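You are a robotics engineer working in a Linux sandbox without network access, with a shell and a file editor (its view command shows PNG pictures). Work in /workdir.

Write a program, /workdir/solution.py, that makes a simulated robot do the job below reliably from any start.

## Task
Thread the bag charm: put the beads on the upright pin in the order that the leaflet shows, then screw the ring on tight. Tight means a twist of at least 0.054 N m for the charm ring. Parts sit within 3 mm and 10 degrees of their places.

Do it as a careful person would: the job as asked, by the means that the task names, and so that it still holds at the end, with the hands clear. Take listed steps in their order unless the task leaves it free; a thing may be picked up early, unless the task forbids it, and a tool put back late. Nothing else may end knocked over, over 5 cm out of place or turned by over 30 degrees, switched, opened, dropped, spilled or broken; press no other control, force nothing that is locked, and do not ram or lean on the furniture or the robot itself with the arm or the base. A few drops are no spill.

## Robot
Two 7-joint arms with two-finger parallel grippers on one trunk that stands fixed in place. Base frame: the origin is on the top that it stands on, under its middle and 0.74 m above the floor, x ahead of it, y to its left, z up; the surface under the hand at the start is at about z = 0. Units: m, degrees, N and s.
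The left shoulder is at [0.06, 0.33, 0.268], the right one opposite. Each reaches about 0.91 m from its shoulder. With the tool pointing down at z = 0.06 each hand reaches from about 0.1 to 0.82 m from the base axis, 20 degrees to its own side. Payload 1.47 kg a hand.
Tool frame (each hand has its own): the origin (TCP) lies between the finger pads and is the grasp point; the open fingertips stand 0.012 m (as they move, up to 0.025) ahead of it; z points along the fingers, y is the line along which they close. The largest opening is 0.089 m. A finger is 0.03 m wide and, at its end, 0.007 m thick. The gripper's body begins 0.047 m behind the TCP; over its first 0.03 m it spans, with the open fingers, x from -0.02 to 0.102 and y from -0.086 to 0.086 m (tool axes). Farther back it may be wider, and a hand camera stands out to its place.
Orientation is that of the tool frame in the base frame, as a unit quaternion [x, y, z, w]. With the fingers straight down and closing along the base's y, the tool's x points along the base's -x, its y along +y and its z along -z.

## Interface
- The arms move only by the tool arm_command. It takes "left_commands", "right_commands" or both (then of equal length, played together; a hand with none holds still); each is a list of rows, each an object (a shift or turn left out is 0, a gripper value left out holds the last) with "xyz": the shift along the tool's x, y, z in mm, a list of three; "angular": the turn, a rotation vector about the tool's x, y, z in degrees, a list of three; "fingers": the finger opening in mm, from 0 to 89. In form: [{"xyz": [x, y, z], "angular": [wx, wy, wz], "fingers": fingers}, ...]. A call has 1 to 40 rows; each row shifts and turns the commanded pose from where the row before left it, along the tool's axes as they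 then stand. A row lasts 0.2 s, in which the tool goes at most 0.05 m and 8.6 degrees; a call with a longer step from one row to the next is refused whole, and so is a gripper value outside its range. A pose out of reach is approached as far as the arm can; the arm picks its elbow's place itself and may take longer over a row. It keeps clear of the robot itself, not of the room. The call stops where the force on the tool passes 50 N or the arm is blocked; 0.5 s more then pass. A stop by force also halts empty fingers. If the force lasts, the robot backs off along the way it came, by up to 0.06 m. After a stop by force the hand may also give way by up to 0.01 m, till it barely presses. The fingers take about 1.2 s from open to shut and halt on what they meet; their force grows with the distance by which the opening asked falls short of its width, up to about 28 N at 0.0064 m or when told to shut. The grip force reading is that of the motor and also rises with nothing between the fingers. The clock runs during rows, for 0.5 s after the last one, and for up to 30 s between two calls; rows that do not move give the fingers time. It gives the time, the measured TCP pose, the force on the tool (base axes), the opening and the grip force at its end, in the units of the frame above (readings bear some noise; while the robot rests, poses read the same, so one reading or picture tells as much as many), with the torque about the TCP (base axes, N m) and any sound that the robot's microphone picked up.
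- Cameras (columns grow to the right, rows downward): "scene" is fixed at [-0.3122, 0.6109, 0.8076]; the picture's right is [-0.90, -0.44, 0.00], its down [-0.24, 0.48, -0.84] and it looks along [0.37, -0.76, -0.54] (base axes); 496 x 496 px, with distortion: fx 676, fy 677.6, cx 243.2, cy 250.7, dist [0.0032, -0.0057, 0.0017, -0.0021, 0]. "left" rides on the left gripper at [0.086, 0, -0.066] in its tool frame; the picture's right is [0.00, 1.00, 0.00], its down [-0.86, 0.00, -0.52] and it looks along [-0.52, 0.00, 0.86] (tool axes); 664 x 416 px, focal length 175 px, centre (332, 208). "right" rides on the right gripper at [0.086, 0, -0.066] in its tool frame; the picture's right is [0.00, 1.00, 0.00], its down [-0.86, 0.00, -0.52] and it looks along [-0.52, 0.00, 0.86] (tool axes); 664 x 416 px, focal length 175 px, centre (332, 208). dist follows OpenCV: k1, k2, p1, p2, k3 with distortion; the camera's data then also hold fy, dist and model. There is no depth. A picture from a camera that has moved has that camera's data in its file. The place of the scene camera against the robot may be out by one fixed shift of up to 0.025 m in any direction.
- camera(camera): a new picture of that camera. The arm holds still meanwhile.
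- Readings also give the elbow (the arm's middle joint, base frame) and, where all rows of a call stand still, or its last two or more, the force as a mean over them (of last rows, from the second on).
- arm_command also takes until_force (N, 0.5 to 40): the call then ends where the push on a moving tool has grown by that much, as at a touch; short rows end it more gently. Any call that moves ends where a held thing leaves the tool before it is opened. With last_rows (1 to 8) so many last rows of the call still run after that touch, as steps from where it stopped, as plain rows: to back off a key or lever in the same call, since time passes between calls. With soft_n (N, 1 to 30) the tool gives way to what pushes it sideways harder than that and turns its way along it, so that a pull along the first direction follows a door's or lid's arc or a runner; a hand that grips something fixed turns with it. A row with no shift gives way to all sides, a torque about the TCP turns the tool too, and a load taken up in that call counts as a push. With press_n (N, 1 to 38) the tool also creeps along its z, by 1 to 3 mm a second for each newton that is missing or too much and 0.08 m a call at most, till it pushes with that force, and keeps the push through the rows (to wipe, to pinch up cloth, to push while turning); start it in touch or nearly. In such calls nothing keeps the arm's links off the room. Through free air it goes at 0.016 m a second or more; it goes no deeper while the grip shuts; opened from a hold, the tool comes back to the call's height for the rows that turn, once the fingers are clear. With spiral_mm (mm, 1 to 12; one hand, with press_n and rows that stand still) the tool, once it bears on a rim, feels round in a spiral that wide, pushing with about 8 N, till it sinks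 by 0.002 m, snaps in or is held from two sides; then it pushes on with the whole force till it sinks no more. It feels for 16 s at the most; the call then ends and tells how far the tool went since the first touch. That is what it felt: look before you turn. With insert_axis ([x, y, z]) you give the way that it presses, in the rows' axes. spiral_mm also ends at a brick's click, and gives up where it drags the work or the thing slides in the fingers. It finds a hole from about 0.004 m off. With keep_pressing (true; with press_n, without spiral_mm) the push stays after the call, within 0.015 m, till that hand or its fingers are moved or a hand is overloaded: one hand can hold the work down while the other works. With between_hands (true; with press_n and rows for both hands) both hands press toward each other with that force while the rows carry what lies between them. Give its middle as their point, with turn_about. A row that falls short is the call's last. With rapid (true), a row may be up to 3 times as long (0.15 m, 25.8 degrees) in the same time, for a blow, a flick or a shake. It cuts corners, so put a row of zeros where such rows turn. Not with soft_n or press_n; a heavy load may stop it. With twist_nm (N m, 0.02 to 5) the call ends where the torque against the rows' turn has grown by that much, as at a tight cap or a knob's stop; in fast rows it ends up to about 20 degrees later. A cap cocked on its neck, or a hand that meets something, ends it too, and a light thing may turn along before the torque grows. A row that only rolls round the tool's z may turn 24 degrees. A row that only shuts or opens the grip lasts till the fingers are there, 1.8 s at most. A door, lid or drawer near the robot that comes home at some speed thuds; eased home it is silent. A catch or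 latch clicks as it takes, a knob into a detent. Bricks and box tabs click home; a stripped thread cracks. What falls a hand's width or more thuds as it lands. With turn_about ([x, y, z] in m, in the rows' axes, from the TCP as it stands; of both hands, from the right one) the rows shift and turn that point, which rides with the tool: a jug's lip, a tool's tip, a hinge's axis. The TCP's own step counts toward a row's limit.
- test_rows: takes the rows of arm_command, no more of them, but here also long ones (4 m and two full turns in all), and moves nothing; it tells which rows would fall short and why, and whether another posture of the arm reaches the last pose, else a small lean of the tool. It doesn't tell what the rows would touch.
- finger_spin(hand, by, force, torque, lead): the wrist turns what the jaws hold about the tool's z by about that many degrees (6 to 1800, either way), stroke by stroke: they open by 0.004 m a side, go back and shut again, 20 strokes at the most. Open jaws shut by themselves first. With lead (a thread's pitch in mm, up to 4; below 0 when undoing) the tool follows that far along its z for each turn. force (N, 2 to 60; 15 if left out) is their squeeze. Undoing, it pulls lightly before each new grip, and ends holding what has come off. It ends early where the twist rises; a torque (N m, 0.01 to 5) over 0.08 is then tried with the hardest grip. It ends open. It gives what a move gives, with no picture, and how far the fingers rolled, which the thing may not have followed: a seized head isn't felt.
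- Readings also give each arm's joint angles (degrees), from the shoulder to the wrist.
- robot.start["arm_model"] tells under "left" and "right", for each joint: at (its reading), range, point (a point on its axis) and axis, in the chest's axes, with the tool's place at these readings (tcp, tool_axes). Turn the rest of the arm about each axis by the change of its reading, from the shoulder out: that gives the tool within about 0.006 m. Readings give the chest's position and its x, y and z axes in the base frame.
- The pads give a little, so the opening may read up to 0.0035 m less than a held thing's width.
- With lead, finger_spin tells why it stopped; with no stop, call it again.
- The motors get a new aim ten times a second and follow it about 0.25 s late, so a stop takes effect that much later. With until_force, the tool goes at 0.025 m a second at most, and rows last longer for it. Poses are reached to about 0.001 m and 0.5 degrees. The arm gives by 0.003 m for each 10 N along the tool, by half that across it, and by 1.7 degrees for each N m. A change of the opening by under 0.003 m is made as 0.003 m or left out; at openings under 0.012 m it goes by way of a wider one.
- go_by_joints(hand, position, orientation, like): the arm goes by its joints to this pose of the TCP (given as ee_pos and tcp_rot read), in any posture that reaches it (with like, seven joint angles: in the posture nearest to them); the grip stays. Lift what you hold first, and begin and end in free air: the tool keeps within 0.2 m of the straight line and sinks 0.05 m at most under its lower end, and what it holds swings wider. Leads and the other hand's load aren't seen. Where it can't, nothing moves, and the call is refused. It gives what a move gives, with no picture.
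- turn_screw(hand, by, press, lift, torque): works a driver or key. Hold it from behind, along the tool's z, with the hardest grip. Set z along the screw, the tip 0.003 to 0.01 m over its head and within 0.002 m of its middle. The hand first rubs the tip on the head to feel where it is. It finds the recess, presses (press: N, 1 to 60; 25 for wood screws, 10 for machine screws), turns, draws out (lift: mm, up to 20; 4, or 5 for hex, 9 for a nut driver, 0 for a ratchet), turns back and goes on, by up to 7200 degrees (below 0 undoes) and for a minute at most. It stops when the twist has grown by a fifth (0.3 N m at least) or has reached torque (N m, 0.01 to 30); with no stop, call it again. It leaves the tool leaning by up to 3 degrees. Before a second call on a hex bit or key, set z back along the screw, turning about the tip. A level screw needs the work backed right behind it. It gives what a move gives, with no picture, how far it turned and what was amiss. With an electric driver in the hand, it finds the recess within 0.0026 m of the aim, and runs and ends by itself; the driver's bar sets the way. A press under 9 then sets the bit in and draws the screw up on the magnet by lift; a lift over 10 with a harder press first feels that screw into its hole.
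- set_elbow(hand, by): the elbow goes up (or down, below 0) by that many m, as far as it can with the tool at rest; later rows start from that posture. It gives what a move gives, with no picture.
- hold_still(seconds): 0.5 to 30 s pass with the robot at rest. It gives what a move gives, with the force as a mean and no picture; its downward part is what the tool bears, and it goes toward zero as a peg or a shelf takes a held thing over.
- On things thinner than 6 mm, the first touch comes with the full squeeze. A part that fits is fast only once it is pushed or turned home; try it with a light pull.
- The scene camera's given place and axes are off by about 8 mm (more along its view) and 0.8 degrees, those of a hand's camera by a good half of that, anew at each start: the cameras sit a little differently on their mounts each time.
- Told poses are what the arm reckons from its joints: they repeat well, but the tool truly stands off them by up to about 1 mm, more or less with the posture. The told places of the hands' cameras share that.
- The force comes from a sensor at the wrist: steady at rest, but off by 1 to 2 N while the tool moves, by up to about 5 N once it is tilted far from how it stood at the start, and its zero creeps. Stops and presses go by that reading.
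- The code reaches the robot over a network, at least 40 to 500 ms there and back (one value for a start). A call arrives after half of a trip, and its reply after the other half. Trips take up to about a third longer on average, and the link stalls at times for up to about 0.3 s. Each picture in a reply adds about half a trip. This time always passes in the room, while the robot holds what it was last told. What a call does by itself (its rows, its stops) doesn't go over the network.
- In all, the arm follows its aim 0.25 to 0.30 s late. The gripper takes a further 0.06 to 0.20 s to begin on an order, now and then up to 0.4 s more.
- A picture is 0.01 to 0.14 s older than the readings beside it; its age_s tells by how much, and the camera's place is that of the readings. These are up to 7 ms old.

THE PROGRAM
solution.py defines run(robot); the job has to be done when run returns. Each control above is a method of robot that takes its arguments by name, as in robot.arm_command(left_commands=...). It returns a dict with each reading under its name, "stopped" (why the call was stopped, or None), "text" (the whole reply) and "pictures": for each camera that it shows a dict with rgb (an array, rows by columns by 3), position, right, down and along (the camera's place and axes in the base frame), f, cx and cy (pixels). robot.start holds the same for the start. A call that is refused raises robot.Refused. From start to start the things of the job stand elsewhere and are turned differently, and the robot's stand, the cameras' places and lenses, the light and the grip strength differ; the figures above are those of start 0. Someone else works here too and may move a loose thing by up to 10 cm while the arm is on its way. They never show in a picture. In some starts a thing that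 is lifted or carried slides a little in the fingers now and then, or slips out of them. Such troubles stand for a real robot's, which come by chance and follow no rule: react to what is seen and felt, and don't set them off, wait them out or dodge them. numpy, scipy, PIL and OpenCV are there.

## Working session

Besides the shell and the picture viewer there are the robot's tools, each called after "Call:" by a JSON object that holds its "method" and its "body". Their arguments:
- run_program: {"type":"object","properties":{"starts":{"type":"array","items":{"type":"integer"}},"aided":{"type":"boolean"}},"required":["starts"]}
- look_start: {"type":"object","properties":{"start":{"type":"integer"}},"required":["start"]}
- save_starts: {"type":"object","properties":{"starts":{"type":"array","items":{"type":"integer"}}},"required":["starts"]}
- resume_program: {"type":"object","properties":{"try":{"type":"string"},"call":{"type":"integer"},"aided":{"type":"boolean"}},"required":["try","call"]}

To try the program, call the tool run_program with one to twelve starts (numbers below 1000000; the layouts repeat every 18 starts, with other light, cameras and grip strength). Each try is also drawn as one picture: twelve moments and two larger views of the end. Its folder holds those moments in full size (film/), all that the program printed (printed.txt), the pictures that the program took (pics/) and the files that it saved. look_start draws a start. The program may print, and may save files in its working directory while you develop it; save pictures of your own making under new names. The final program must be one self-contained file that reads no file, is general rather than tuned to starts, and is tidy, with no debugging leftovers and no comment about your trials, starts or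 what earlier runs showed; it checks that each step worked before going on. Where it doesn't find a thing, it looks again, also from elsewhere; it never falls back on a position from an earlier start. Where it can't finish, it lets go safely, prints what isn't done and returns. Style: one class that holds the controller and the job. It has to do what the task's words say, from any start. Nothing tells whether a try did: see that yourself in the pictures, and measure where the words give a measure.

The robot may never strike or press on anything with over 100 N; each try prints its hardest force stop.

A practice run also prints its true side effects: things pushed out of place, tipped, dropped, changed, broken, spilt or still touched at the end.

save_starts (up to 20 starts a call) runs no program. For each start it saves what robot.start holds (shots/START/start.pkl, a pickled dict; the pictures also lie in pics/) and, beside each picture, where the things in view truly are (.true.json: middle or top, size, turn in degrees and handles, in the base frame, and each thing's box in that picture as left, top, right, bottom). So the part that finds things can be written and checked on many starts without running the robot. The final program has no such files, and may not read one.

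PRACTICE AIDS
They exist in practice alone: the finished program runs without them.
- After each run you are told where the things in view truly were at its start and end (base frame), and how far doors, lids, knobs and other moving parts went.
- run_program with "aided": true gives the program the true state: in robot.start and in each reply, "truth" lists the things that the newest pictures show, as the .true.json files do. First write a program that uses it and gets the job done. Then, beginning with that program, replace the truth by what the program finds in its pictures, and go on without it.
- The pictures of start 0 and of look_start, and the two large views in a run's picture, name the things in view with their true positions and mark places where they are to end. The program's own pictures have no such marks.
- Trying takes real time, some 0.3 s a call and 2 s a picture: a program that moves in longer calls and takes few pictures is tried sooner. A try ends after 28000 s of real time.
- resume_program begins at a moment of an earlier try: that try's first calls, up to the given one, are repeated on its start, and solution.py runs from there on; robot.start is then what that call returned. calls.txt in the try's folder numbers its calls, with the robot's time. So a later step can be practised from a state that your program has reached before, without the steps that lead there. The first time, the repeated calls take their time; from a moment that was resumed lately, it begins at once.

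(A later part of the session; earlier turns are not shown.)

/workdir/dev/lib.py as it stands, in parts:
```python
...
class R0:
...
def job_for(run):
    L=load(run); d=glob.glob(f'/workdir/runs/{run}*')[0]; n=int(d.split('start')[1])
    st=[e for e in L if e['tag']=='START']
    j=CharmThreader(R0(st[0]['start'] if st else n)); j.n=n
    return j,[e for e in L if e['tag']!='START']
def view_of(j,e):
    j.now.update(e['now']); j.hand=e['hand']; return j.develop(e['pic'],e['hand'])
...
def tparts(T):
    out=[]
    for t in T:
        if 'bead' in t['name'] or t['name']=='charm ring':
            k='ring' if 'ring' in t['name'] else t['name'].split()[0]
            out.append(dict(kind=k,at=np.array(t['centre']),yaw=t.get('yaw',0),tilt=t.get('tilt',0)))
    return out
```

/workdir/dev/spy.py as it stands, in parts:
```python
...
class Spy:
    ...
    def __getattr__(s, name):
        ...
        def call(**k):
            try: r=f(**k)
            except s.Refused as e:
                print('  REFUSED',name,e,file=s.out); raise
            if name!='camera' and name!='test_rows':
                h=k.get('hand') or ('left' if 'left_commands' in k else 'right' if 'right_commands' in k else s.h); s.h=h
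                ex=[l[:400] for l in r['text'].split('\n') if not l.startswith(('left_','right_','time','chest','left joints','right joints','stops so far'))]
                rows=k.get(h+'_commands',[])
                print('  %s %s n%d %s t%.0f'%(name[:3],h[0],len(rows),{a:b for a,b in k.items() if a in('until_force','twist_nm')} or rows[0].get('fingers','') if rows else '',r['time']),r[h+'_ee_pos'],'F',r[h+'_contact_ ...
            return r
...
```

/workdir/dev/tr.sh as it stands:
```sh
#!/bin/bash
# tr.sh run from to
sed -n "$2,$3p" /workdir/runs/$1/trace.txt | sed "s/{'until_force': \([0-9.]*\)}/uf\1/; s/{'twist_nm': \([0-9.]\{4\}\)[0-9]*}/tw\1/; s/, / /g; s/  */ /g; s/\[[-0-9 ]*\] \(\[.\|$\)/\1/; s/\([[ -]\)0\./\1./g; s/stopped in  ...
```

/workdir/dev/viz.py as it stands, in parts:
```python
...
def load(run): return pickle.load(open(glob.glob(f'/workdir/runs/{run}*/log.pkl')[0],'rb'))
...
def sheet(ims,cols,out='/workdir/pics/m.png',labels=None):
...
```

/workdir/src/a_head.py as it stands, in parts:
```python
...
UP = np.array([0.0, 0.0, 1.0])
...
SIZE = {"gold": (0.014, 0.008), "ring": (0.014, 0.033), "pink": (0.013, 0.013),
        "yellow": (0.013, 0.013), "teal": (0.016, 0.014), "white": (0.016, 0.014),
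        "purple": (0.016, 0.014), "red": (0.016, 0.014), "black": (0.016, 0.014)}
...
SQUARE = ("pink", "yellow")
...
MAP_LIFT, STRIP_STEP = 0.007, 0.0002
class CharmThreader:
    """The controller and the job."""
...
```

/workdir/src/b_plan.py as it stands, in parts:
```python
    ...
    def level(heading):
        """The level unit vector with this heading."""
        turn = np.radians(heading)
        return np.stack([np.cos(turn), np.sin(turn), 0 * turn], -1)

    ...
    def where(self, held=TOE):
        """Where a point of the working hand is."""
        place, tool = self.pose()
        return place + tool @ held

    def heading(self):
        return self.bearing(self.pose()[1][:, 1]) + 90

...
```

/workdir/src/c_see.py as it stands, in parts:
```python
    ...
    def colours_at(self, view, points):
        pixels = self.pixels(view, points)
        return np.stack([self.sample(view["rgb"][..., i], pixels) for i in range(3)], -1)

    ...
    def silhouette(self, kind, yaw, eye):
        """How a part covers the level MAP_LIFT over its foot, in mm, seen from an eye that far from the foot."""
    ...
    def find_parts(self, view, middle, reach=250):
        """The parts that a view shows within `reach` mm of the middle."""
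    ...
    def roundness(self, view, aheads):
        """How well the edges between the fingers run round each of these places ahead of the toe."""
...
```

```bash
cd /workdir && n=$(grep -n "== teal" runs/019_start14/trace.txt | head -1 | cut -d: -f1); sed -i "s/\['head pan tilt: [^']*'\]//; s/'head pan tilt: [^']*', //" runs/019_start14/trace.txt; sed -i "s/'stops so far'/'stops so far','head pan'/" dev/spy.py; sed -n "$n,$((n+52))p" runs/019_start14/trace.txt | sed "s/, / /g; s/  */ /g; s/\([[ -]\)0\./\1./g; s/F \[[^]]*\] Tz [-.0-9]*//; s/the force on the tool.*//; s/; the commanded.*//" | cut -c1-260
```

```text
== teal
 CHOSE [ .114 -.3946 .006 ] 0 {'teal': 2.6}
 plans left []
 plans right [(22.94 [5 -42 -52 145 -12 107 -150] 2)]
 plans left [(0.1 [33 -16 4 115 8 74 -45] 2)]
 go_ l n0 t99 [.3837 .0485 .3548]  w .0264 [ 33 -16 4 115 8 74 -45] ['head pan tilt: [-43.3 64.1]']
 go_ r n0 t101 [.2979 -.5911 .295]  w .026 [ 18 -27 -36 129 -45 92 43] ['head pan tilt: [-43.3 64.1]']
 go_ r n0 t103 [.2262 -.5577 .2483]  w .026 [ 13 -32 -41 135 -34 97 -22] ['head pan tilt: [-43.3 64.1]']
 go_ r n0 t106 [.175 -.5026 .221]  w .026 [ 10 -37 -47 140 -23 102 -86] ['head pan tilt: [-43.3 64.1]']
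 go_ r n0 t108 [.1454 -.4398 .2169]  w .026 [ 6 -42 -52 145 -12 107 -150] ['head pan tilt: [-43.3 64.1]']
GO right {'heading': 125.0 'opening': .088 'ahead': .005 'lift': .001 'cost': 21.805} 10.1s
 arm r n1 88.0 t110 [.1453 -.4398 .2168]  w .0872 [ 6 -42 -52 145 -12 107 -150] ['head pan tilt: [-43.3 64.1]']
 arm r n7 t112 [.145 -.4377 .0778]  w .0872 [ 21 -24 -78 156 -17 78 -160] ['head pan tilt: [-43.3 64.1]']
 LOOK 6 pick teal
 parts yel red? gol rin? whi bla? pin? whi? pur? tea
 T teal round bead [.114 -.395 .013] -99.0 0
 arm r n1 88.0 t114 [.1452 -.438 .0778]  w .0872 [ 21 -24 -78 156 -17 78 -160] ['head pan tilt: [-43.3 64.1]']
 arm r n3 t116 [.1324 -.422 .0561]  w .0872 [ 21 -23 -80 160 -19 73 -160] ['head pan tilt: [-43.3 64.1]']
 arm r n10 {'until_force': 4} t118 [.1202 -.4051 .0345]  w .0872 [ 24 -21 -85 164 -20 67 -160] ['head pan tilt: [-43.3 64.1]']
 arm r n14 {'until_force': 3} t120 [.1202 -.4047 .0314]  w .0872 [ 26 -23 -88 164 -23 67 -158] ['head pan tilt: [-43.3 64.1]' "stopped in row 5 (right hand): 
 arm r n6 t122 [.1213 -.4055 .0351]  w .0872 [ 26 -23 -88 164 -22 68 -158] ['head pan tilt: [-43.3 64.1]']
 arm r n3 t123 [.1206 -.4049 .0352]  w .0872 [ 24 -24 -86 164 -23 68 -158] ['head pan tilt: [-43.3 64.1]']
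 arm r n1 0 t125 [.1207 -.4045 .0347]  w .0152 [ 24 -24 -86 164 -23 68 -158] ['head pan tilt: [-43.3 64.1]']
 arm r n4 t126 [.1207 -.4045 .0347]  w .0152 [ 24 -24 -86 164 -23 68 -158] ['head pan tilt: [-43.3 64.1]' "stopped in row 2 (right hand): the arm was blocked (arm near the robot's body)
 arm r n7 t127 [.1207 -.4045 .0347]  w .0152 [ 24 -24 -86 164 -23 68 -158] ['head pan tilt: [-43.3 64.1]' "stopped in row 1 (right hand): the arm was blocked (arm near the robot's body)
 arm r n10 t128 [.1207 -.4045 .0347]  w .0152 [ 24 -24 -86 164 -23 68 -158] ["right hand out of reach approached as far as the arm can: row 1 (row 1: the arm would meet the robot's body; short by .018 m and .0 degrees)" 'head pan tilt: [-43.3 64.1]']
 plans right []
GO right None 1.4s
 plans right []
GO right None 1.6s
 plans right []
GO right None 1.4s
 plans right [(21.61 [1 -38 -49 145 -11 106 -154] 2)]
 go_ r n0 t134 [.1448 -.44 .2175]  w .0152 [ 1 -39 -49 145 -11 106 -153] ['head pan tilt: [-43.3 64.1]']
GO right {'heading': 125.0 'opening': .088 'ahead': .005 'lift': .001 'cost': 20.71} 7.2s
 arm r n10 t137 [.134 -.4221 .0561]  w .0152 [ 16 -15 -72 160 -12 70 -167] ['head pan tilt: [-43.3 64.1]']
 arm r n11 {'until_force': 4} t140 [.1268 -.4123 .0445]  w .0152 [ 16 -13 -74 163 -11 67 -168] ['head pan tilt: [-43.3 64.1]']
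 arm r n4 {'until_force': 3} t142 [.1263 -.4124 .0345]  w .0152 [ 22 -8 -78 163 -6 64 -172] ['head pan tilt: [-43.3 64.1]' "stopped in row 4 (right hand): 
 arm r n1 26.0 t143 [.1263 -.4124 .0344]  w .0264 [ 22 -8 -78 163 -6 64 -172] ['head pan tilt: [-43.3 64.1]']
 arm r n4 t145 [.1292 -.4165 .0397]  w .0264 [ 21 -9 -77 162 -8 66 -171] ['head pan tilt: [-43.3 64.1]']
 arm r n7 t147 [.152 -.4488 .0792]  w .0264 [ 18 -13 -73 154 -9 76 -168] ['head pan tilt: [-43.3 64.1]']
 arm r n7 t149 [.1512 -.4488 .2176]  w .0264 [ 3 -37 -51 143 -11 106 -154] ['head pan tilt: [-43.3 64.1]']
 arm r n1 26.0 t150 [.1512 -.449 .2174]  w .0264 [ 3 -37 -51 143 -11 106 -154] ['head pan tilt: [-43.3 64.1]']
== teal
 CHOSE [ .1142 -.3957 .006 ] 0 {'teal': 34.5}
 plans left []
 plans right [(24.28 [7 -43 -53 145 -13 107 -149] 2)]
 go_ r n0 t152 [.1454 -.44 .2173]  w .0264 [ 7 -43 -54 145 -13 108 -148] ['head pan tilt: [-43.3 64.1]']
GO right {'heading': 125.0 'opening': .088 'ahead': .005 'lift': .001 'cost': 23.71} 1.4s
 arm r n1 88.0 t154 [.1455 -.4402 .2173]  w .0876 [ 7 -43 -54 145 -13 108 -148] ['head pan tilt: [-43.3 64.1]']
 arm r n8 t156 [.1441 -.4391 .0773]  w .0876 [ 22 -26 -80 155 -19 79 -158] ['head pan tilt: [-43.3 64.1]']
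 LOOK 7 pick teal
 parts yel red? gol rin? whi bla? pin? whi? pur? tea
```

```bash
cd /workdir && n=$(grep -n "== white" runs/019_start14/trace.txt | sed -n 2p | cut -d: -f1); dev/tr.sh 019_start14 $n $((n+60)) 200 | grep -v "^ go_\|^ arm\|plans"
```

```text
== white
 CHOSE [ .1772 -.3941 .006 ] 0 {'white': 42.0}
GO left {'heading': 215.0 'opening': .026 'ahead': .0 'lift': .002 'cost': 3129.593} 2.0s
 LOOK 21 pick white
 parts yel red? gol rin bla?
== white
GO right {'cost': .132} 8.4s
 LOOK 22 look_at white
 parts yel? red gol? rin bla
GO right {'cost': .083} 8.2s
 LOOK 23 look_at white
 parts yel red? gol rin bla? whi
 CHOSE [ .1785 -.3939 .006 ] 0 {'white': 2.2}
GO left {'heading': 220.0 'opening': .026 'ahead': .0 'lift': .002 'cost': 4843.354} 6.6s
 LOOK 24 pick white
 parts yel red? gol rin bla?
== white
GO left {'cost': 1.509} 1.8s
 LOOK 25 look_at white
 parts yel? red gol? rin? bla
GO right {'cost': .69} 2.9s
 LOOK 26 look_at white
 parts yel red? gol rin bla? whi
 CHOSE [ .1778 -.3938 .006 ] 0 {'white': 2.2}
```

```bash
cd /workdir && python - <<'E'
exec(open('/workdir/dev/lib.py').read())
j,L=job_for('019_start14')
ims=[];lab=[]
last=None
for i,e in enumerate(L):
    w=[(t['kind'],t['at'][:2].tolist(),t['tilt']) for t in tparts(e['truth']) if t['kind'] in('white','ring','teal') and t['at'][1]<-0.35]
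    if w!=last and len(w)>1: print(i,e['tag'],w); last=w
for i in (6,7,8,21,22,24,25,27):
    v=view_of(j,L[i]); a=np.arange(-.05,.05,.00033); X=np.stack(np.broadcast_arrays(0.16-a[:,None],-.395-a[None],0.013),-1)
    ims.append(np.nan_to_num(j.colours_at(v,X))*1.4); lab.append(f"{i} {L[i]['tag']}")
sheet(ims,4,labels=lab)
E
```

```text
1 look_at survey [('teal', [0.114, -0.395], 0), ('white', [0.157, -0.39], 0), ('ring', [0.19, -0.384], 0)]
7 pick teal [('teal', [0.12, -0.403], 0), ('white', [0.156, -0.391], 0), ('ring', [0.19, -0.384], 0)]
```

View /workdir/pics/m.png

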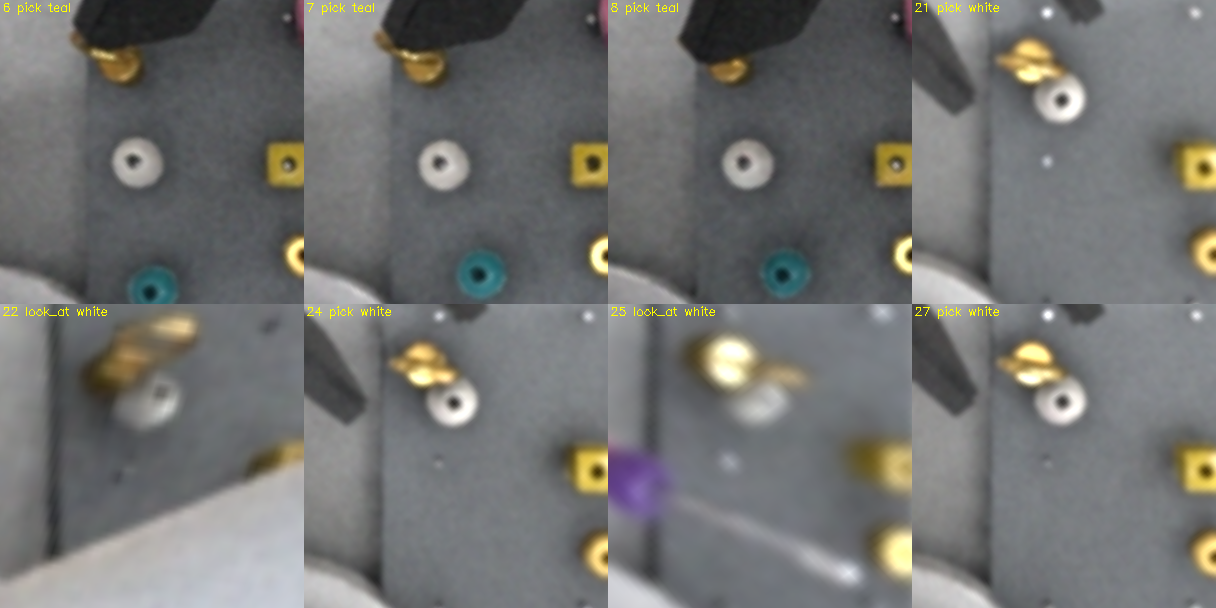

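```bash
cd /workdir && for p in "11 gold" "14 pink" "13 purple"; do set -- $p; n=$(grep -n "== $2" runs/019_start$1/trace.txt | sed -n 1p | cut -d: -f1); dev/tr.sh 019_start$1 $n $((n+28)) 200 | grep -v "^ go_\|^ arm\|plans"; done; n=$(grep -n "== ring" runs/019_start13/trace.txt | sed -n 1p | cut -d: -f1);  dev/tr.sh 019_start13 $n $((n+62)) 200 | grep -v "^ go_\|plans"
```

```text
== gold
 CHOSE [ .1987 -.1582 .006 ] 0 {'gold': 3.3}
GO left {'heading': 235.0 'opening': .026 'ahead': .0 'lift': .002 'cost': .023} 5.4s
 LOOK 3 pick gold
 parts yel? red rin? pur whi? gol? pin? bla whi tea?
 T gold flat bead [.198 -.157 .01] -74.0 0
 T gold flat bead [.114 -.431 .01] -106.0 0
== gold
 CHOSE [ .1139 -.4316 .006 ] 0 {'white': .4 'gold': 2.0}
GO right {'heading': 70.0 'opening': .026 'ahead': .0 'lift': .002 'cost': .35} 7.2s
 LOOK 4 pick gold
 parts yel red? rin pur? whi gol pin bla? whi? tea
 T gold flat bead [.198 -.157 .01] -74.0 0
 T gold flat bead [.114 -.431 .01] -106.0 0
== pink
 CHOSE [ .2041 -.4492 .006 ] 30 {'pink': 2.7}
GO right {'heading': 115.0 'opening': .026 'ahead': .0 'lift': .002 'cost': .516} 2.3s
 LOOK 14 pick pink
 parts yel red? gol rin bla? pin pur? whi
== pink
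 CHOSE [ .2045 -.4504 .006 ] 5 {'pink': 36.2}
GO right {'heading': 95.0 'opening': .026 'ahead': .0 'lift': .002 'cost': .086} 1.5s
 LOOK 15 pick pink
 parts yel red? gol rin bla? pin pur? whi
== purple
 CHOSE [.2366 .1521 . ] 0 {'purple': 1.4}
GO left {'heading': 195.0 'opening': .026 'ahead': .0 'lift': .002 'cost': .0} 3.0s
 LOOK 15 pick purple
 parts yel? red? gol? rin? pur? bla?
 T purple round bead [.465 .205 .013] 37.0 0
== purple
 CHOSE [.466 .205 .006] 0 {'purple': 42.6}
GO left {'heading': 205.0 'opening': .026 'ahead': .0 'lift': .002 'cost': .012} 2.8s
 LOOK 16 pick purple
 parts yel? red gol? rin? pur bla
 T purple round bead [.465 .205 .013] 37.0 0
== ring
 CHOSE [.5678 .4215 .006 ] 50 {'ring': 76.3}
GO left {'heading': 240.0 'opening': .026 'ahead': .0 'lift': .002 'cost': .831} 5.9s
 arm l n1 26.0 t560 [.5925 .4639 .218] F [.0 .3 -.3] Tz .02 w .0256 
 arm l n8 t563 [.5928 .4643 .0783] F [.1 .3 .0] Tz .02 w .0256 
 LOOK 29 pick ring
 parts yel rin bla?
 T charm ring [.567 .421 .022] 51.0 0
 arm l n1 26.0 t565 [.5921 .4641 .0777] F [-.1 .3 -.2] Tz .03 w .0256 
 arm l n3 t566 [.5812 .4447 .0567] F [-.4 .5 -.5] Tz .05 w .0256 
 arm l n10 uf4 t569 [.5708 .4265 .0359] F [.1 .4 -.3] Tz .01 w .0256 
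 arm l n14 uf3 t570 [.5708 .4268 .0346] F [.0 .3 .3] Tz .01 w .0256 ["TOUCH@3
 arm l n5 t572 [.5707 .426 .0362] F [-.3 .3 -.4] Tz .03 w .0256 
 arm l n4 t574 [.5711 .4266 .036] F [-.1 .3 -.3] Tz .04 w .0256 
 arm l n1 0 t575 [.5711 .4267 .0359] F [-.1 .4 -.1] Tz .03 w .0137 
 arm l n4 t576 [.5733 .4311 .0406] F [-.1 .4 -.4] Tz .02 w .0137 
 arm l n7 t578 [.5922 .4652 .0797] F [-.2 .5 -.3] Tz .03 w .0137 
 arm l n7 t581 [.5917 .465 .2176] F [.0 .4 -.5] Tz .02 w .0137 
GO left {'heading': 275.039 'cost': .0} 4.9s
 arm l n5 t585 [.5341 .386 .1369] F [.1 .3 -.1] Tz -.01 w .0137 
 LOOK 30 sight ring
 arm l n4 t587 [.4644 .3812 .1383] F [-.3 .3 -.4] Tz .03 w .0137 
 LOOK 31 sight ring
SIGHT [.8732 3.76 . ] [-3.1032 .0088 -3.1162] [.4647 .3788 .1089]
 T charm ring [.465 .374 .124] 84.0 1
 T charm pin [.504 .33 .073] 45.0 0
 arm l n3 t589 [.4648 .3811 .1874] F [-.3 .5 -.5] Tz .02 w .0137 
 arm l n4 t590 [.5045 .333 .1845] F [-.3 .6 -.5] Tz .02 w .0137 
 arm l n8 t593 [.5046 .3338 .1746] F [-.3 .5 -.4] Tz .03 w .0137 
 arm l n4 t594 [.5048 .3338 .1746] F [-.1 .4 -.5] Tz .0 w .0137 
 arm l n4 t596 [.5048 .3326 .1743] F [-.2 .5 -.5] Tz .02 w .0137 
 arm l n15 uf3 t598 [.5054 .3329 .1697] F [-.1 .6 .3] Tz .0 w .0137 ["TOUCH@8
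 arm l n1 t599 [.5042 .3326 .1744] F [-.3 .6 -.5] Tz .03 w .0137 
 arm l n4 t601 [.5057 .332 .1749] F [-.2 .5 -.7] Tz .01 w .0137 
 arm l n4 t602 [.5041 .3314 .1746] F [-.2 .5 -.7] Tz .01 w .0137 
 arm l n4 t604 [.5054 .3317 .1743] F [-.4 .3 -.4] Tz .04 w .0137 
 arm l n15 uf3 t606 [.5062 .332 .1696] F [-.3 .4 .3] Tz .02 w .0137 ["TOUCH@8
 arm l n1 t607 [.5048 .3314 .1743] F [-.4 .3 -.4] Tz .03 w .0137 
 arm l n5 t609 [.5055 .3355 .1751] F [-.2 .5 -.4] Tz .01 w .0137 
 arm l n4 t610 [.5038 .3342 .1739] F [-.2 .4 -.4] Tz .01 w .0137 
 arm l n4 t612 [.504 .3355 .1748] F [-.2 .5 -.4] Tz .01 w .0137 
 arm l n15 uf3 t614 [.5045 .3356 .166] F [-.5 .2 .7] Tz .02 w .0137 ["TOUCH@10
 arm l n19 uf2.5 t617 [.5053 .3299 .1664] F [-1.4 1.5 -.2] Tz .02 w .0137 ["TOUCH@11
 arm l n27 uf2.5 t623 [.5042 .3443 .1662] F [.1 -.9 .3] Tz .04 w .0137 ["TOUCH@24
 arm l n8 t625 [.5039 .3371 .1662] F [.0 .9 -.8] Tz .01 w .0137 
 arm l n1 26.0 t626 [.5043 .3372 .1662] F [-.2 .6 -.4] Tz .01 w .026 
 arm l n5 t628 [.5044 .3376 .1781] F [-.2 .4 -.3] Tz .0 w .026 
 arm l n1 0 t630 [.5044 .3375 .1781] F [-.4 .7 -.3] Tz -.36 w .0047 
 arm l n1 26.0 t631 [.5044 .3375 .178] F [-.2 .5 -.3] Tz .01 w .026 
 arm l n3 t632 [.5047 .3384 .2283] F [-.2 .4 -.3] Tz .02 w .026 
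GO left {'heading': 300.0 'lean': .0 'sweep': 90.0 'cost': .0} 5.9s
 arm l n1 34.0 t639 [.5042 .3272 .224] F [-.2 .1 -.4] Tz .0 w .034 
```

```bash
cd /workdir && cat > dev/held.py <<'E'
exec(open('/workdir/dev/lib.py').read())
kind=sys.argv[1]; ims=[];lab=[]
for run in sys.argv[2:]:
    j,L=job_for(run); j.station=L[-1]['station']
    for i,e in enumerate(L):
        if e['tag']!='sight '+kind: continue
        v=view_of(j,e); h=j.heading(); a=np.arange(-.02,.02,.0002); b=np.arange(-.012,.012,.0002)
        X=j.where()+MAP_LIFT*UP-a[:,None,None]*j.level(h)-b[None,:,None]*j.level(h+90)
        im=np.nan_to_num(j.colours_at(v,X))*1.2
        t=min([t for t in tparts(e['truth']) if t['kind']==kind],key=lambda t:np.linalg.norm(t['at']-j.where()),default=None)
        ah=STRIP_STEP*np.arange(-50,61); r=j.roundness(v,ah); tr=(t['at']-j.where())@j.level(h) if t else np.nan
        ims.append(im); lab.append('%.1f e%.1f %.1f'%(tr*1e3,ah[r.argmax()]*1e3,r.max()))
sheet(ims,10,labels=lab)
E
python dev/held.py ring 019_start3 019_start13 019_start14 && cp pics/m.png pics/m1.png && python - <<'E'
exec(open('/workdir/dev/lib.py').read())
j,L=job_for('019_start11'); j.station=L[-1]['station']; j.leaflet=L[-1]['leaflet']
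v=view_of(j,L[3]); a=np.arange(-.03,.03,.0003); X=np.stack(np.broadcast_arrays(0.198-a[:,None],-.157-a[None],0.013),-1)
print([(p['kind'],p['at'][:2],round(float(p['likeness']),2)) for p in j.find_parts(v,v['position'])])
sheet([cv2.imread('pics/m1.png')[:,:720,::-1],np.nan_to_num(j.colours_at(v,X))],2)
E
```

```text
[('purple', array([ 0.105, -0.202]), 0.97), ('red', array([ 0.188, -0.193]), 0.96), ('black', array([ 0.158, -0.189]), 0.89), ('white', array([ 0.14, -0.14]), 0.88)]
```

View /workdir/pics/m.png

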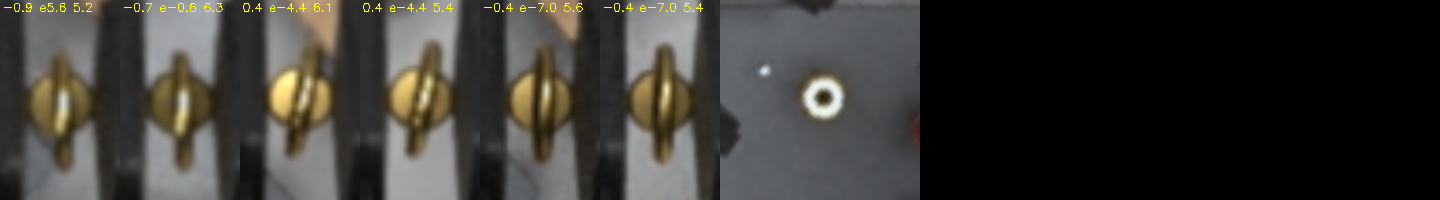

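```bash
cd /workdir && cat > dev/heldset.py <<'E'
exec(open('/workdir/dev/lib.py').read())
import os
D=pickle.load(open('/tmp/held.pkl','rb')) if os.path.exists('/tmp/held.pkl') else {}
for d in sorted(glob.glob('/workdir/runs/0*_start*')):
    run=os.path.basename(d)
    if int(run[:3])<16 or run in D or not os.path.exists(d+'/log.pkl'): continue
    L0=pickle.load(open(d+'/log.pkl','rb'))
    if L0[0]['tag']!='START': continue
    j=CharmThreader(R0(L0[0]['start'])); L=L0[1:]; out=[]
    for i,e in enumerate(L):
        if not e['tag'].startswith('sight '): continue
        kind=e['tag'].split()[1]
        v=view_of(j,e); h=j.heading(); a=STRIP_STEP*np.arange(-130,131); b=STRIP_STEP*np.arange(-45,46)
        X=j.where()+MAP_LIFT*UP+a[None,:,None]*j.level(h)+b[:,None,None]*j.level(h+90)
        t=min([t for t in tparts(e['truth']) if t['kind']==kind],key=lambda t:np.linalg.norm(t['at']-j.where()),default=None)
        if not t or np.linalg.norm(t['at']-j.where())>0.03: continue
        out.append(dict(kind=kind,im=j.colours_at(v,X).astype(np.float32),tr=(t['at']-j.where())@j.level(h),old=j.roundness(v,STRIP_STEP*np.arange(-50,61)) if hasattr(j,'roundness') else None,i=i,tilt=t['tilt']))
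    D[run]=out; print(run,len(out))
pickle.dump(D,open('/tmp/held.pkl','wb'))
E
python dev/heldset.py; python - <<'E'
import pickle,glob
for r in sorted(glob.glob('/workdir/runs/01[4-7]*/log.pkl')):
    L=pickle.load(open(r,'rb')); print(r,len(L),sorted({e['tag'].split()[0] for e in L}))
E
```

```text
017_start0 2
017_start1 18
017_start3 10
018_start0 142
018_start3 0
019_start11 6
019_start13 18
019_start14 10
019_start3 18
/workdir/runs/015_start5/log.pkl 82 ['done', 'end', 'hover', 'leaflet', 'mat', 'over', 'released', 'ringtop', 'seated', 'sight', 'spun', 'start', 'tip']
/workdir/runs/017_start0/log.pkl 10 ['START', 'look_at', 'look_closely', 'run', 'sight']
/workdir/runs/017_start1/log.pkl 33 ['START', 'look_at', 'look_closely', 'ring_yaw', 'run', 'sight']
/workdir/runs/017_start3/log.pkl 28 ['START', 'look_at', 'look_closely', 'run', 'sight']
```

```bash
cd /workdir && cat > dev/heldeval.py <<'E'
exec(open('/workdir/dev/lib.py').read())
D=pickle.load(open('/tmp/held.pkl','rb'))
ah=STRIP_STEP*np.arange(-50,61); C=130+np.arange(-50,61)
def grads(im,s=1.5,full=0.04):
    sh=np.log(im); g=ndimage.gaussian_filter(sh,(s,s,0),order=(0,1,0)); l=ndimage.gaussian_filter(sh,(s,s,0),order=(1,0,0))
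    return np.tanh(g/full),np.tanh(l/full)
def mirror(e,lo=8,hi=46,half=28):
    g,_=grads(e['im']); g=g[45-half:46+half]
    return -sum((g[:,C-k]*g[:,C+k]).mean((0,2)) for k in range(lo,hi))
def radial(e,mode):
    g,l=grads(e['im']); ang=np.radians(np.arange(-66,67,6))[:,None]; r=np.arange(8,46)[None]
    m=(np.abs(np.sin(ang))*r<30)
    out=[]
    for s in(1,-1):
        rows=np.broadcast_to(45+r*np.sin(ang),(len(C),)+m.shape); cols=C[:,None,None]+s*r*np.cos(ang)
        G=np.stack([ndimage.map_coordinates(g[...,c],[rows,cols],order=1) for c in range(3)],-1)*s
        out.append((G*m[...,None]).sum(1)/m.sum(0)[:,None])
    return (out[0]*out[1]).mean(2).sum(1)
M={'old':lambda e:e['old'],'mirror':mirror,'rad':lambda e:radial(e,0),'mirror75':lambda e:mirror(e,hi=75 if e['kind']=='ring' else 46),'both':lambda e:radial(e,0)+mirror(e)}
if __name__=='__main__':
  for name,f in M.items():
    E={}
    for run,es in D.items():
        for a,b in zip(es[::2],es[1::2]):
            if a['kind']!=b['kind']: continue
            s=f(a)+f(b); k=s.argmax(); far=np.abs(ah-ah[k])>0.0018
            E.setdefault(a['kind'],[]).append(((ah[k]-(a['tr']+b['tr'])/2)*1e3,s[far].max()/s[k]))
    print(name,' '.join('%s n%d %.1f/%.1f/%.1f r%.2f |'%(k[:4],len(v),np.min(np.array(v)[:,0]),np.median(np.array(v)[:,0]),np.max(np.array(v)[:,0]),np.max(np.array(v)[:,1])) for k,v in E.items()))
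E
python dev/heldeval.py
```

```text
old gold n12 -0.5/0.1/1.0 r0.61 | teal n9 0.2/0.4/1.0 r0.39 | whit n52 -0.6/-0.2/1.0 r0.40 | pink n5 -0.6/0.4/1.1 r0.44 | purp n26 -0.4/-0.1/0.8 r0.25 | red n4 0.1/0.4/0.8 r0.18 | ring n4 -6.6/-2.4/0.2 r0.97 |
mirror gold n12 -0.5/0.1/1.0 r0.39 | teal n9 0.2/0.4/0.9 r0.57 | whit n52 -0.6/-0.1/1.0 r0.87 | pink n5 -0.8/0.4/1.1 r0.66 | purp n26 -0.4/0.0/0.8 r0.53 | red n4 0.1/0.3/0.8 r0.36 | ring n4 -0.1/0.3/0.4 r0.69 |
rad gold n12 -0.5/0.1/1.0 r0.86 | teal n9 0.1/0.4/0.9 r0.83 | whit n52 -0.8/-0.2/0.8 r0.92 | pink n5 -4.0/0.1/0.9 r0.92 | purp n26 -0.4/-0.1/0.8 r0.62 | red n4 0.1/0.3/0.8 r0.59 | ring n4 -4.8/-3.9/0.2 r0.99 |Traceback (most recent call last):
  File "/workdir/dev/heldeval.py", line 26, in <module>
    s=f(a)+f(b); k=s.argmax(); far=np.abs(ah-ah[k])>0.0018
      ~^^^
  File "/workdir/dev/heldeval.py", line 19, in <lambda>
    M={'old':lambda e:e['old'],'mirror':mirror,'rad':lambda e:radial(e,0),'mirror75':lambda e:mirror(e,hi=75 if e['kind']=='ring' else 46),'both':lambda e:radial(e,0)+mirror(e)}
                                                                                              ~~~~~~^^^^^^^^^^^^^^^^^^^^^^^^^^^^^^^^^^^^^^
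  File "/workdir/dev/heldeval.py", line 9, in mirror
    return -sum((g[:,C-k]*g[:,C+k]).mean((0,2)) for k in range(lo,hi))
            ~~~^^^^^^^^^^^^^^^^^^^^^^^^^^^^^^^^^^^^^^^^^^^^^^^^^^^^^^^
  File "/workdir/dev/heldeval.py", line 9, in <genexpr>
    return -sum((g[:,C-k]*g[:,C+k]).mean((0,2)) for k in range(lo,hi))
                          ~^^^^^^^
IndexError: index 261 is out of bounds for axis 1 with size 261
```

```bash
cd /workdir && sed -i "s/^M=.*/M={'old':lambda e:e['old'],'m':mirror,'min':lambda e:np.minimum(e['old'],mirror(e)),'prod':lambda e:np.maximum(e['old'],0)*mirror(e),'sum':lambda e:e['old']+2*mirror(e)}/" dev/heldeval.py && python dev/heldeval.py | tail -3; cat > /tmp/c.py <<'E'
exec(open('/workdir/dev/lib.py').read())
j,L=job_for(sys.argv[1]); j.station=L[-1]['station']; j.leaflet=L[-1]['leaflet']
v=view_of(j,L[int(sys.argv[2])]); m=j.match; P=[]
def match(view,patch,foot,kinds):
    r=m(view,patch,foot,kinds); print(foot,kinds,r['kind'],round(float(r['likeness']),3)); P.append(cv2.resize(patch*200,None,fx=2,fy=2)); return r
j.match=match; j.find_parts(v,v['position']); sheet(P,8)
E
python /tmp/c.py 019_start11 3
```

```text
min gold n12 -0.5/0.1/1.0 r0.37 | teal n9 0.2/0.4/0.9 r0.52 | whit n52 -0.8/-0.2/1.0 r0.38 | pink n5 -0.8/0.4/1.1 r0.46 | purp n26 -0.4/0.0/0.8 r0.32 | red n4 0.1/0.3/0.8 r0.22 | ring n4 -0.0/0.1/0.4 r0.96 |
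prod gold n12 -0.5/0.1/1.0 r0.19 | teal n9 0.2/0.4/0.9 r0.19 | whit n52 -0.6/-0.1/1.0 r0.18 | pink n5 -0.6/0.4/1.1 r0.21 | purp n26 -0.5/-0.1/0.8 r0.13 | red n4 0.1/0.3/0.8 r0.06 | ring n4 -4.8/0.1/0.4 r0.86 |
sum gold n12 -0.5/0.1/1.0 r0.35 | teal n9 0.2/0.4/0.9 r0.46 | whit n52 -0.6/-0.1/1.0 r0.58 | pink n5 -0.6/0.4/1.1 r0.50 | purp n26 -0.4/0.0/0.8 r0.41 | red n4 0.1/0.3/0.8 r0.27 | ring n4 -0.1/0.1/0.4 r0.97 |
[ 0.199 -0.159  0.006] {'gold': 0.0} gold 0.843
[ 0.14  -0.141  0.006] {'white': 0.0} white 0.882
[ 0.157 -0.191  0.006] {'black': 0.0} black 0.886
[ 0.197 -0.257  0.   ] {'gold': 0.0, 'ring': 0.0, 'yellow': np.float32(-0.04)} ring 0.525
[ 0.203 -0.157  0.006] {'gold': 0.0, 'ring': 0.0, 'yellow': np.float32(-0.04)} ring 0.703
[ 0.105 -0.203  0.006] {'purple': 0.0} purple 0.97
[ 0.188 -0.193  0.006] {'red': 0.0} red 0.965
```

```bash
cd /workdir && cat >> dev/heldeval.py <<'E'
E
python - <<'E'
s=open('/workdir/dev/heldeval.py').read()
i=s.index('M={'); k=s.index('\n',i)
s=s[:i]+'''def chord(e,base=0.0,w=6,half=28):
    g,_=grads(e['im']); g=g[45-half:46+half]; l=np.arange(-half,half+1); R=SIZE[e['kind']][0]/2/STRIP_STEP
    ch=np.sqrt(R*R-(0 if e['kind'] in SQUARE else 1)*l*l)
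    return -sum(((g[:,C-k]*g[:,C+k]).mean(2)*(base+np.exp(-((k-ch)/w)**2))[:,None]).mean(0) for k in range(8,46))
M={'c0':chord,'c.3':lambda e:chord(e,.3),'c.3w4':lambda e:chord(e,.3,4),'c.15w4':lambda e:chord(e,.15,4)}'''+s[k:]
open('/workdir/dev/heldeval.py','w').write(s)
E
python dev/heldeval.py
```

```text
c0 gold n12 -0.4/0.2/1.0 r0.26 | teal n9 0.3/0.5/1.0 r0.24 | whit n52 -0.4/0.1/1.2 r0.24 | pink n5 -0.8/0.4/1.1 r0.25 | purp n26 -0.3/0.1/0.8 r0.15 | red n4 0.1/0.4/0.8 r0.14 | ring n4 -0.5/0.1/0.4 r0.63 |
c.3 gold n12 -0.4/0.1/1.0 r0.28 | teal n9 0.3/0.5/0.9 r0.26 | whit n52 -0.5/-0.0/1.0 r0.27 | pink n5 -0.8/0.4/1.1 r0.30 | purp n26 -0.3/0.1/0.8 r0.27 | red n4 0.1/0.4/0.8 r0.19 | ring n4 -0.5/0.2/0.4 r0.63 |
c.3w4 gold n12 -0.4/0.1/1.0 r0.30 | teal n9 0.3/0.5/0.9 r0.31 | whit n52 -0.5/-0.0/1.0 r0.34 | pink n5 -0.6/0.4/1.1 r0.28 | purp n26 -0.3/0.1/0.8 r0.31 | red n4 0.1/0.4/0.8 r0.22 | ring n4 -0.5/0.1/0.4 r0.61 |
c.15w4 gold n12 -0.4/0.1/1.0 r0.29 | teal n9 0.3/0.5/0.9 r0.22 | whit n52 -0.4/-0.0/1.1 r0.25 | pink n5 -0.6/0.4/1.1 r0.25 | purp n26 -0.3/0.1/0.8 r0.25 | red n4 0.1/0.4/0.8 r0.17 | ring n4 -0.5/0.1/0.4 r0.60 |
```

View /workdir/pics/m.png

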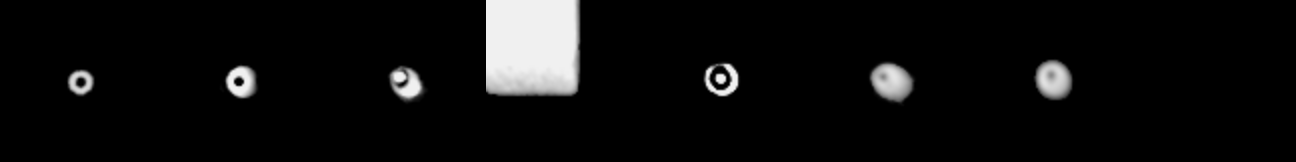

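```bash
cd /workdir && python - <<'E'
exec(open('/workdir/dev/lib.py').read())
j,L=job_for('019_start11'); j.station=L[-1]['station']; j.leaflet=L[-1]['leaflet']
v=view_of(j,L[3]); m=j.match; P=[]
def match(view,patch,foot,kinds):
    r=m(view,patch,foot,kinds); t=j.silhouette(r['kind'],r['yaw'],view['position']-foot)
    if len(P)<6:
        P.append(cv2.resize(patch[25:56,25:56]*200,None,fx=6,fy=6,interpolation=0)); P.append(cv2.resize(t[17:48,17:48]*200,None,fx=6,fy=6,interpolation=0)); print(patch.sum(),t.sum(),r['at'])
    return r
j.match=match; j.find_parts(v,v['position']); sheet(P,6)
E
cat dev/evalparts.py
```

```text
98.35802 151.51373 [ 0.199 -0.158  0.006]
180.63562 198.58826 [ 0.14  -0.14   0.006]
183.52213 202.6196 [ 0.158 -0.189  0.006]
import sys; sys.path.insert(0,'/workdir/dev')
from lib import *
from collections import defaultdict,Counter
from multiprocessing import Pool
def one(run):
    j,L=job_for(run); j.station=station0(j.n); out=[]; bad=[]
    j.leaflet=L[-1].get('leaflet',None)
    if j.leaflet is None: j.leaflet=leaf_truth(truth0(j.n%18))
    for i,e in enumerate(L[:66]):
        if e['tag'].split()[0] not in('look_at','look_closely','pick','over','mat','hover') or not e['truth']: continue
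        v=view_of(j,e); j.stack_top=e.get('stack',0.13); T=[p for p in tparts(e['truth']) if 0<p['at'][2]<0.03]
        P=j.find_parts(v,v['position']+0.06*j.level(j.heading())); h=j.heading()
        def cut(c,lab):
            g=c*[1,1,0]+0.013*UP+np.stack(np.meshgrid(*[np.arange(-25,25,0.5)/1000]*2,[0]),-1)[:,:,0]; bad.append((np.nan_to_num(j.colours_at(v,g))*1.2,lab))
        for p in P:
            q=min(T,key=lambda q:np.linalg.norm((q['at']-p['at'])[:2])); d=(p['at']-q['at'])*[1000,1000,0]
            if np.linalg.norm(d)>9: out.append(('FP',p['kind'],p['range'],p['likeness'])); cut(p['at'],'FP %s %.2f'%(p['kind'][:3],p['likeness'])); continue
            q['hit']=1
            if q['kind']!=p['kind']: out.append(('X',q['kind']+'>'+p['kind'],p['range'],p['lead'])); cut(p['at'],'%s>%s %.3f'%(q['kind'][:2],p['kind'][:2],p['lead'])); continue
            out.append(('ok',p['kind'],p['range'],p['likeness'],d@j.level(h),d@j.level(h+90),j.wrap(p['yaw']-q['yaw'],180 if p['kind']=='ring' else 90)*(p['kind'] in('ring','pink','yellow'))))
        for q in T:
            d=v['position']-q['at']; ring=q['at']+0.014*j.level(np.arange(0,360,30))
            if 'hit' not in q and np.hypot(*d[:2])<0.75*d[2] and j.in_sight(v['position'],ring).all() and np.isfinite(j.sample(v['blank'],j.pixels(v,ring))).all() and np.linalg.norm(d)<0.42:
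                out.append(('miss',q['kind'],np.linalg.norm(d))); cut(q['at'],'miss %s %.2f'%(q['kind'][:3],np.linalg.norm(d)))
    return out,bad
R=Pool(2).map(one,sys.argv[1:]); out=sum((r[0] for r in R),[]); bad=sum((r[1] for r in R),[])
for lo,hi in((0,0.25),(0.25,0.42),(0.42,1)):
    o=[x for x in out if lo<x[2]<=hi]; print('range',hi,dict(Counter(x[0]+' '+x[1] for x in o if x[0]!='ok')))
    if hi<1:
      for k in SIZE:
        a=np.array([x[3:] for x in o if x[0]=='ok' and x[1]==k])
        if len(a): print('  %-6s n%3d like %.2f/%.2f ahead %.1f±%.1f left %.1f±%.1f max %.1f yaw %d/%d'%(k,len(a),a[:,0].min(),np.median(a[:,0]),a[:,1].mean(),a[:,1].std(),a[:,2].mean(),a[:,2].std(),np.hypot(a[:,1],a[:,2]).max(),np.median(abs(a[:,3])),abs(a[:,3]).max()))
if bad: sheet([b[0] for b in bad[:84]],14,labels=[b[1] for b in bad])
```

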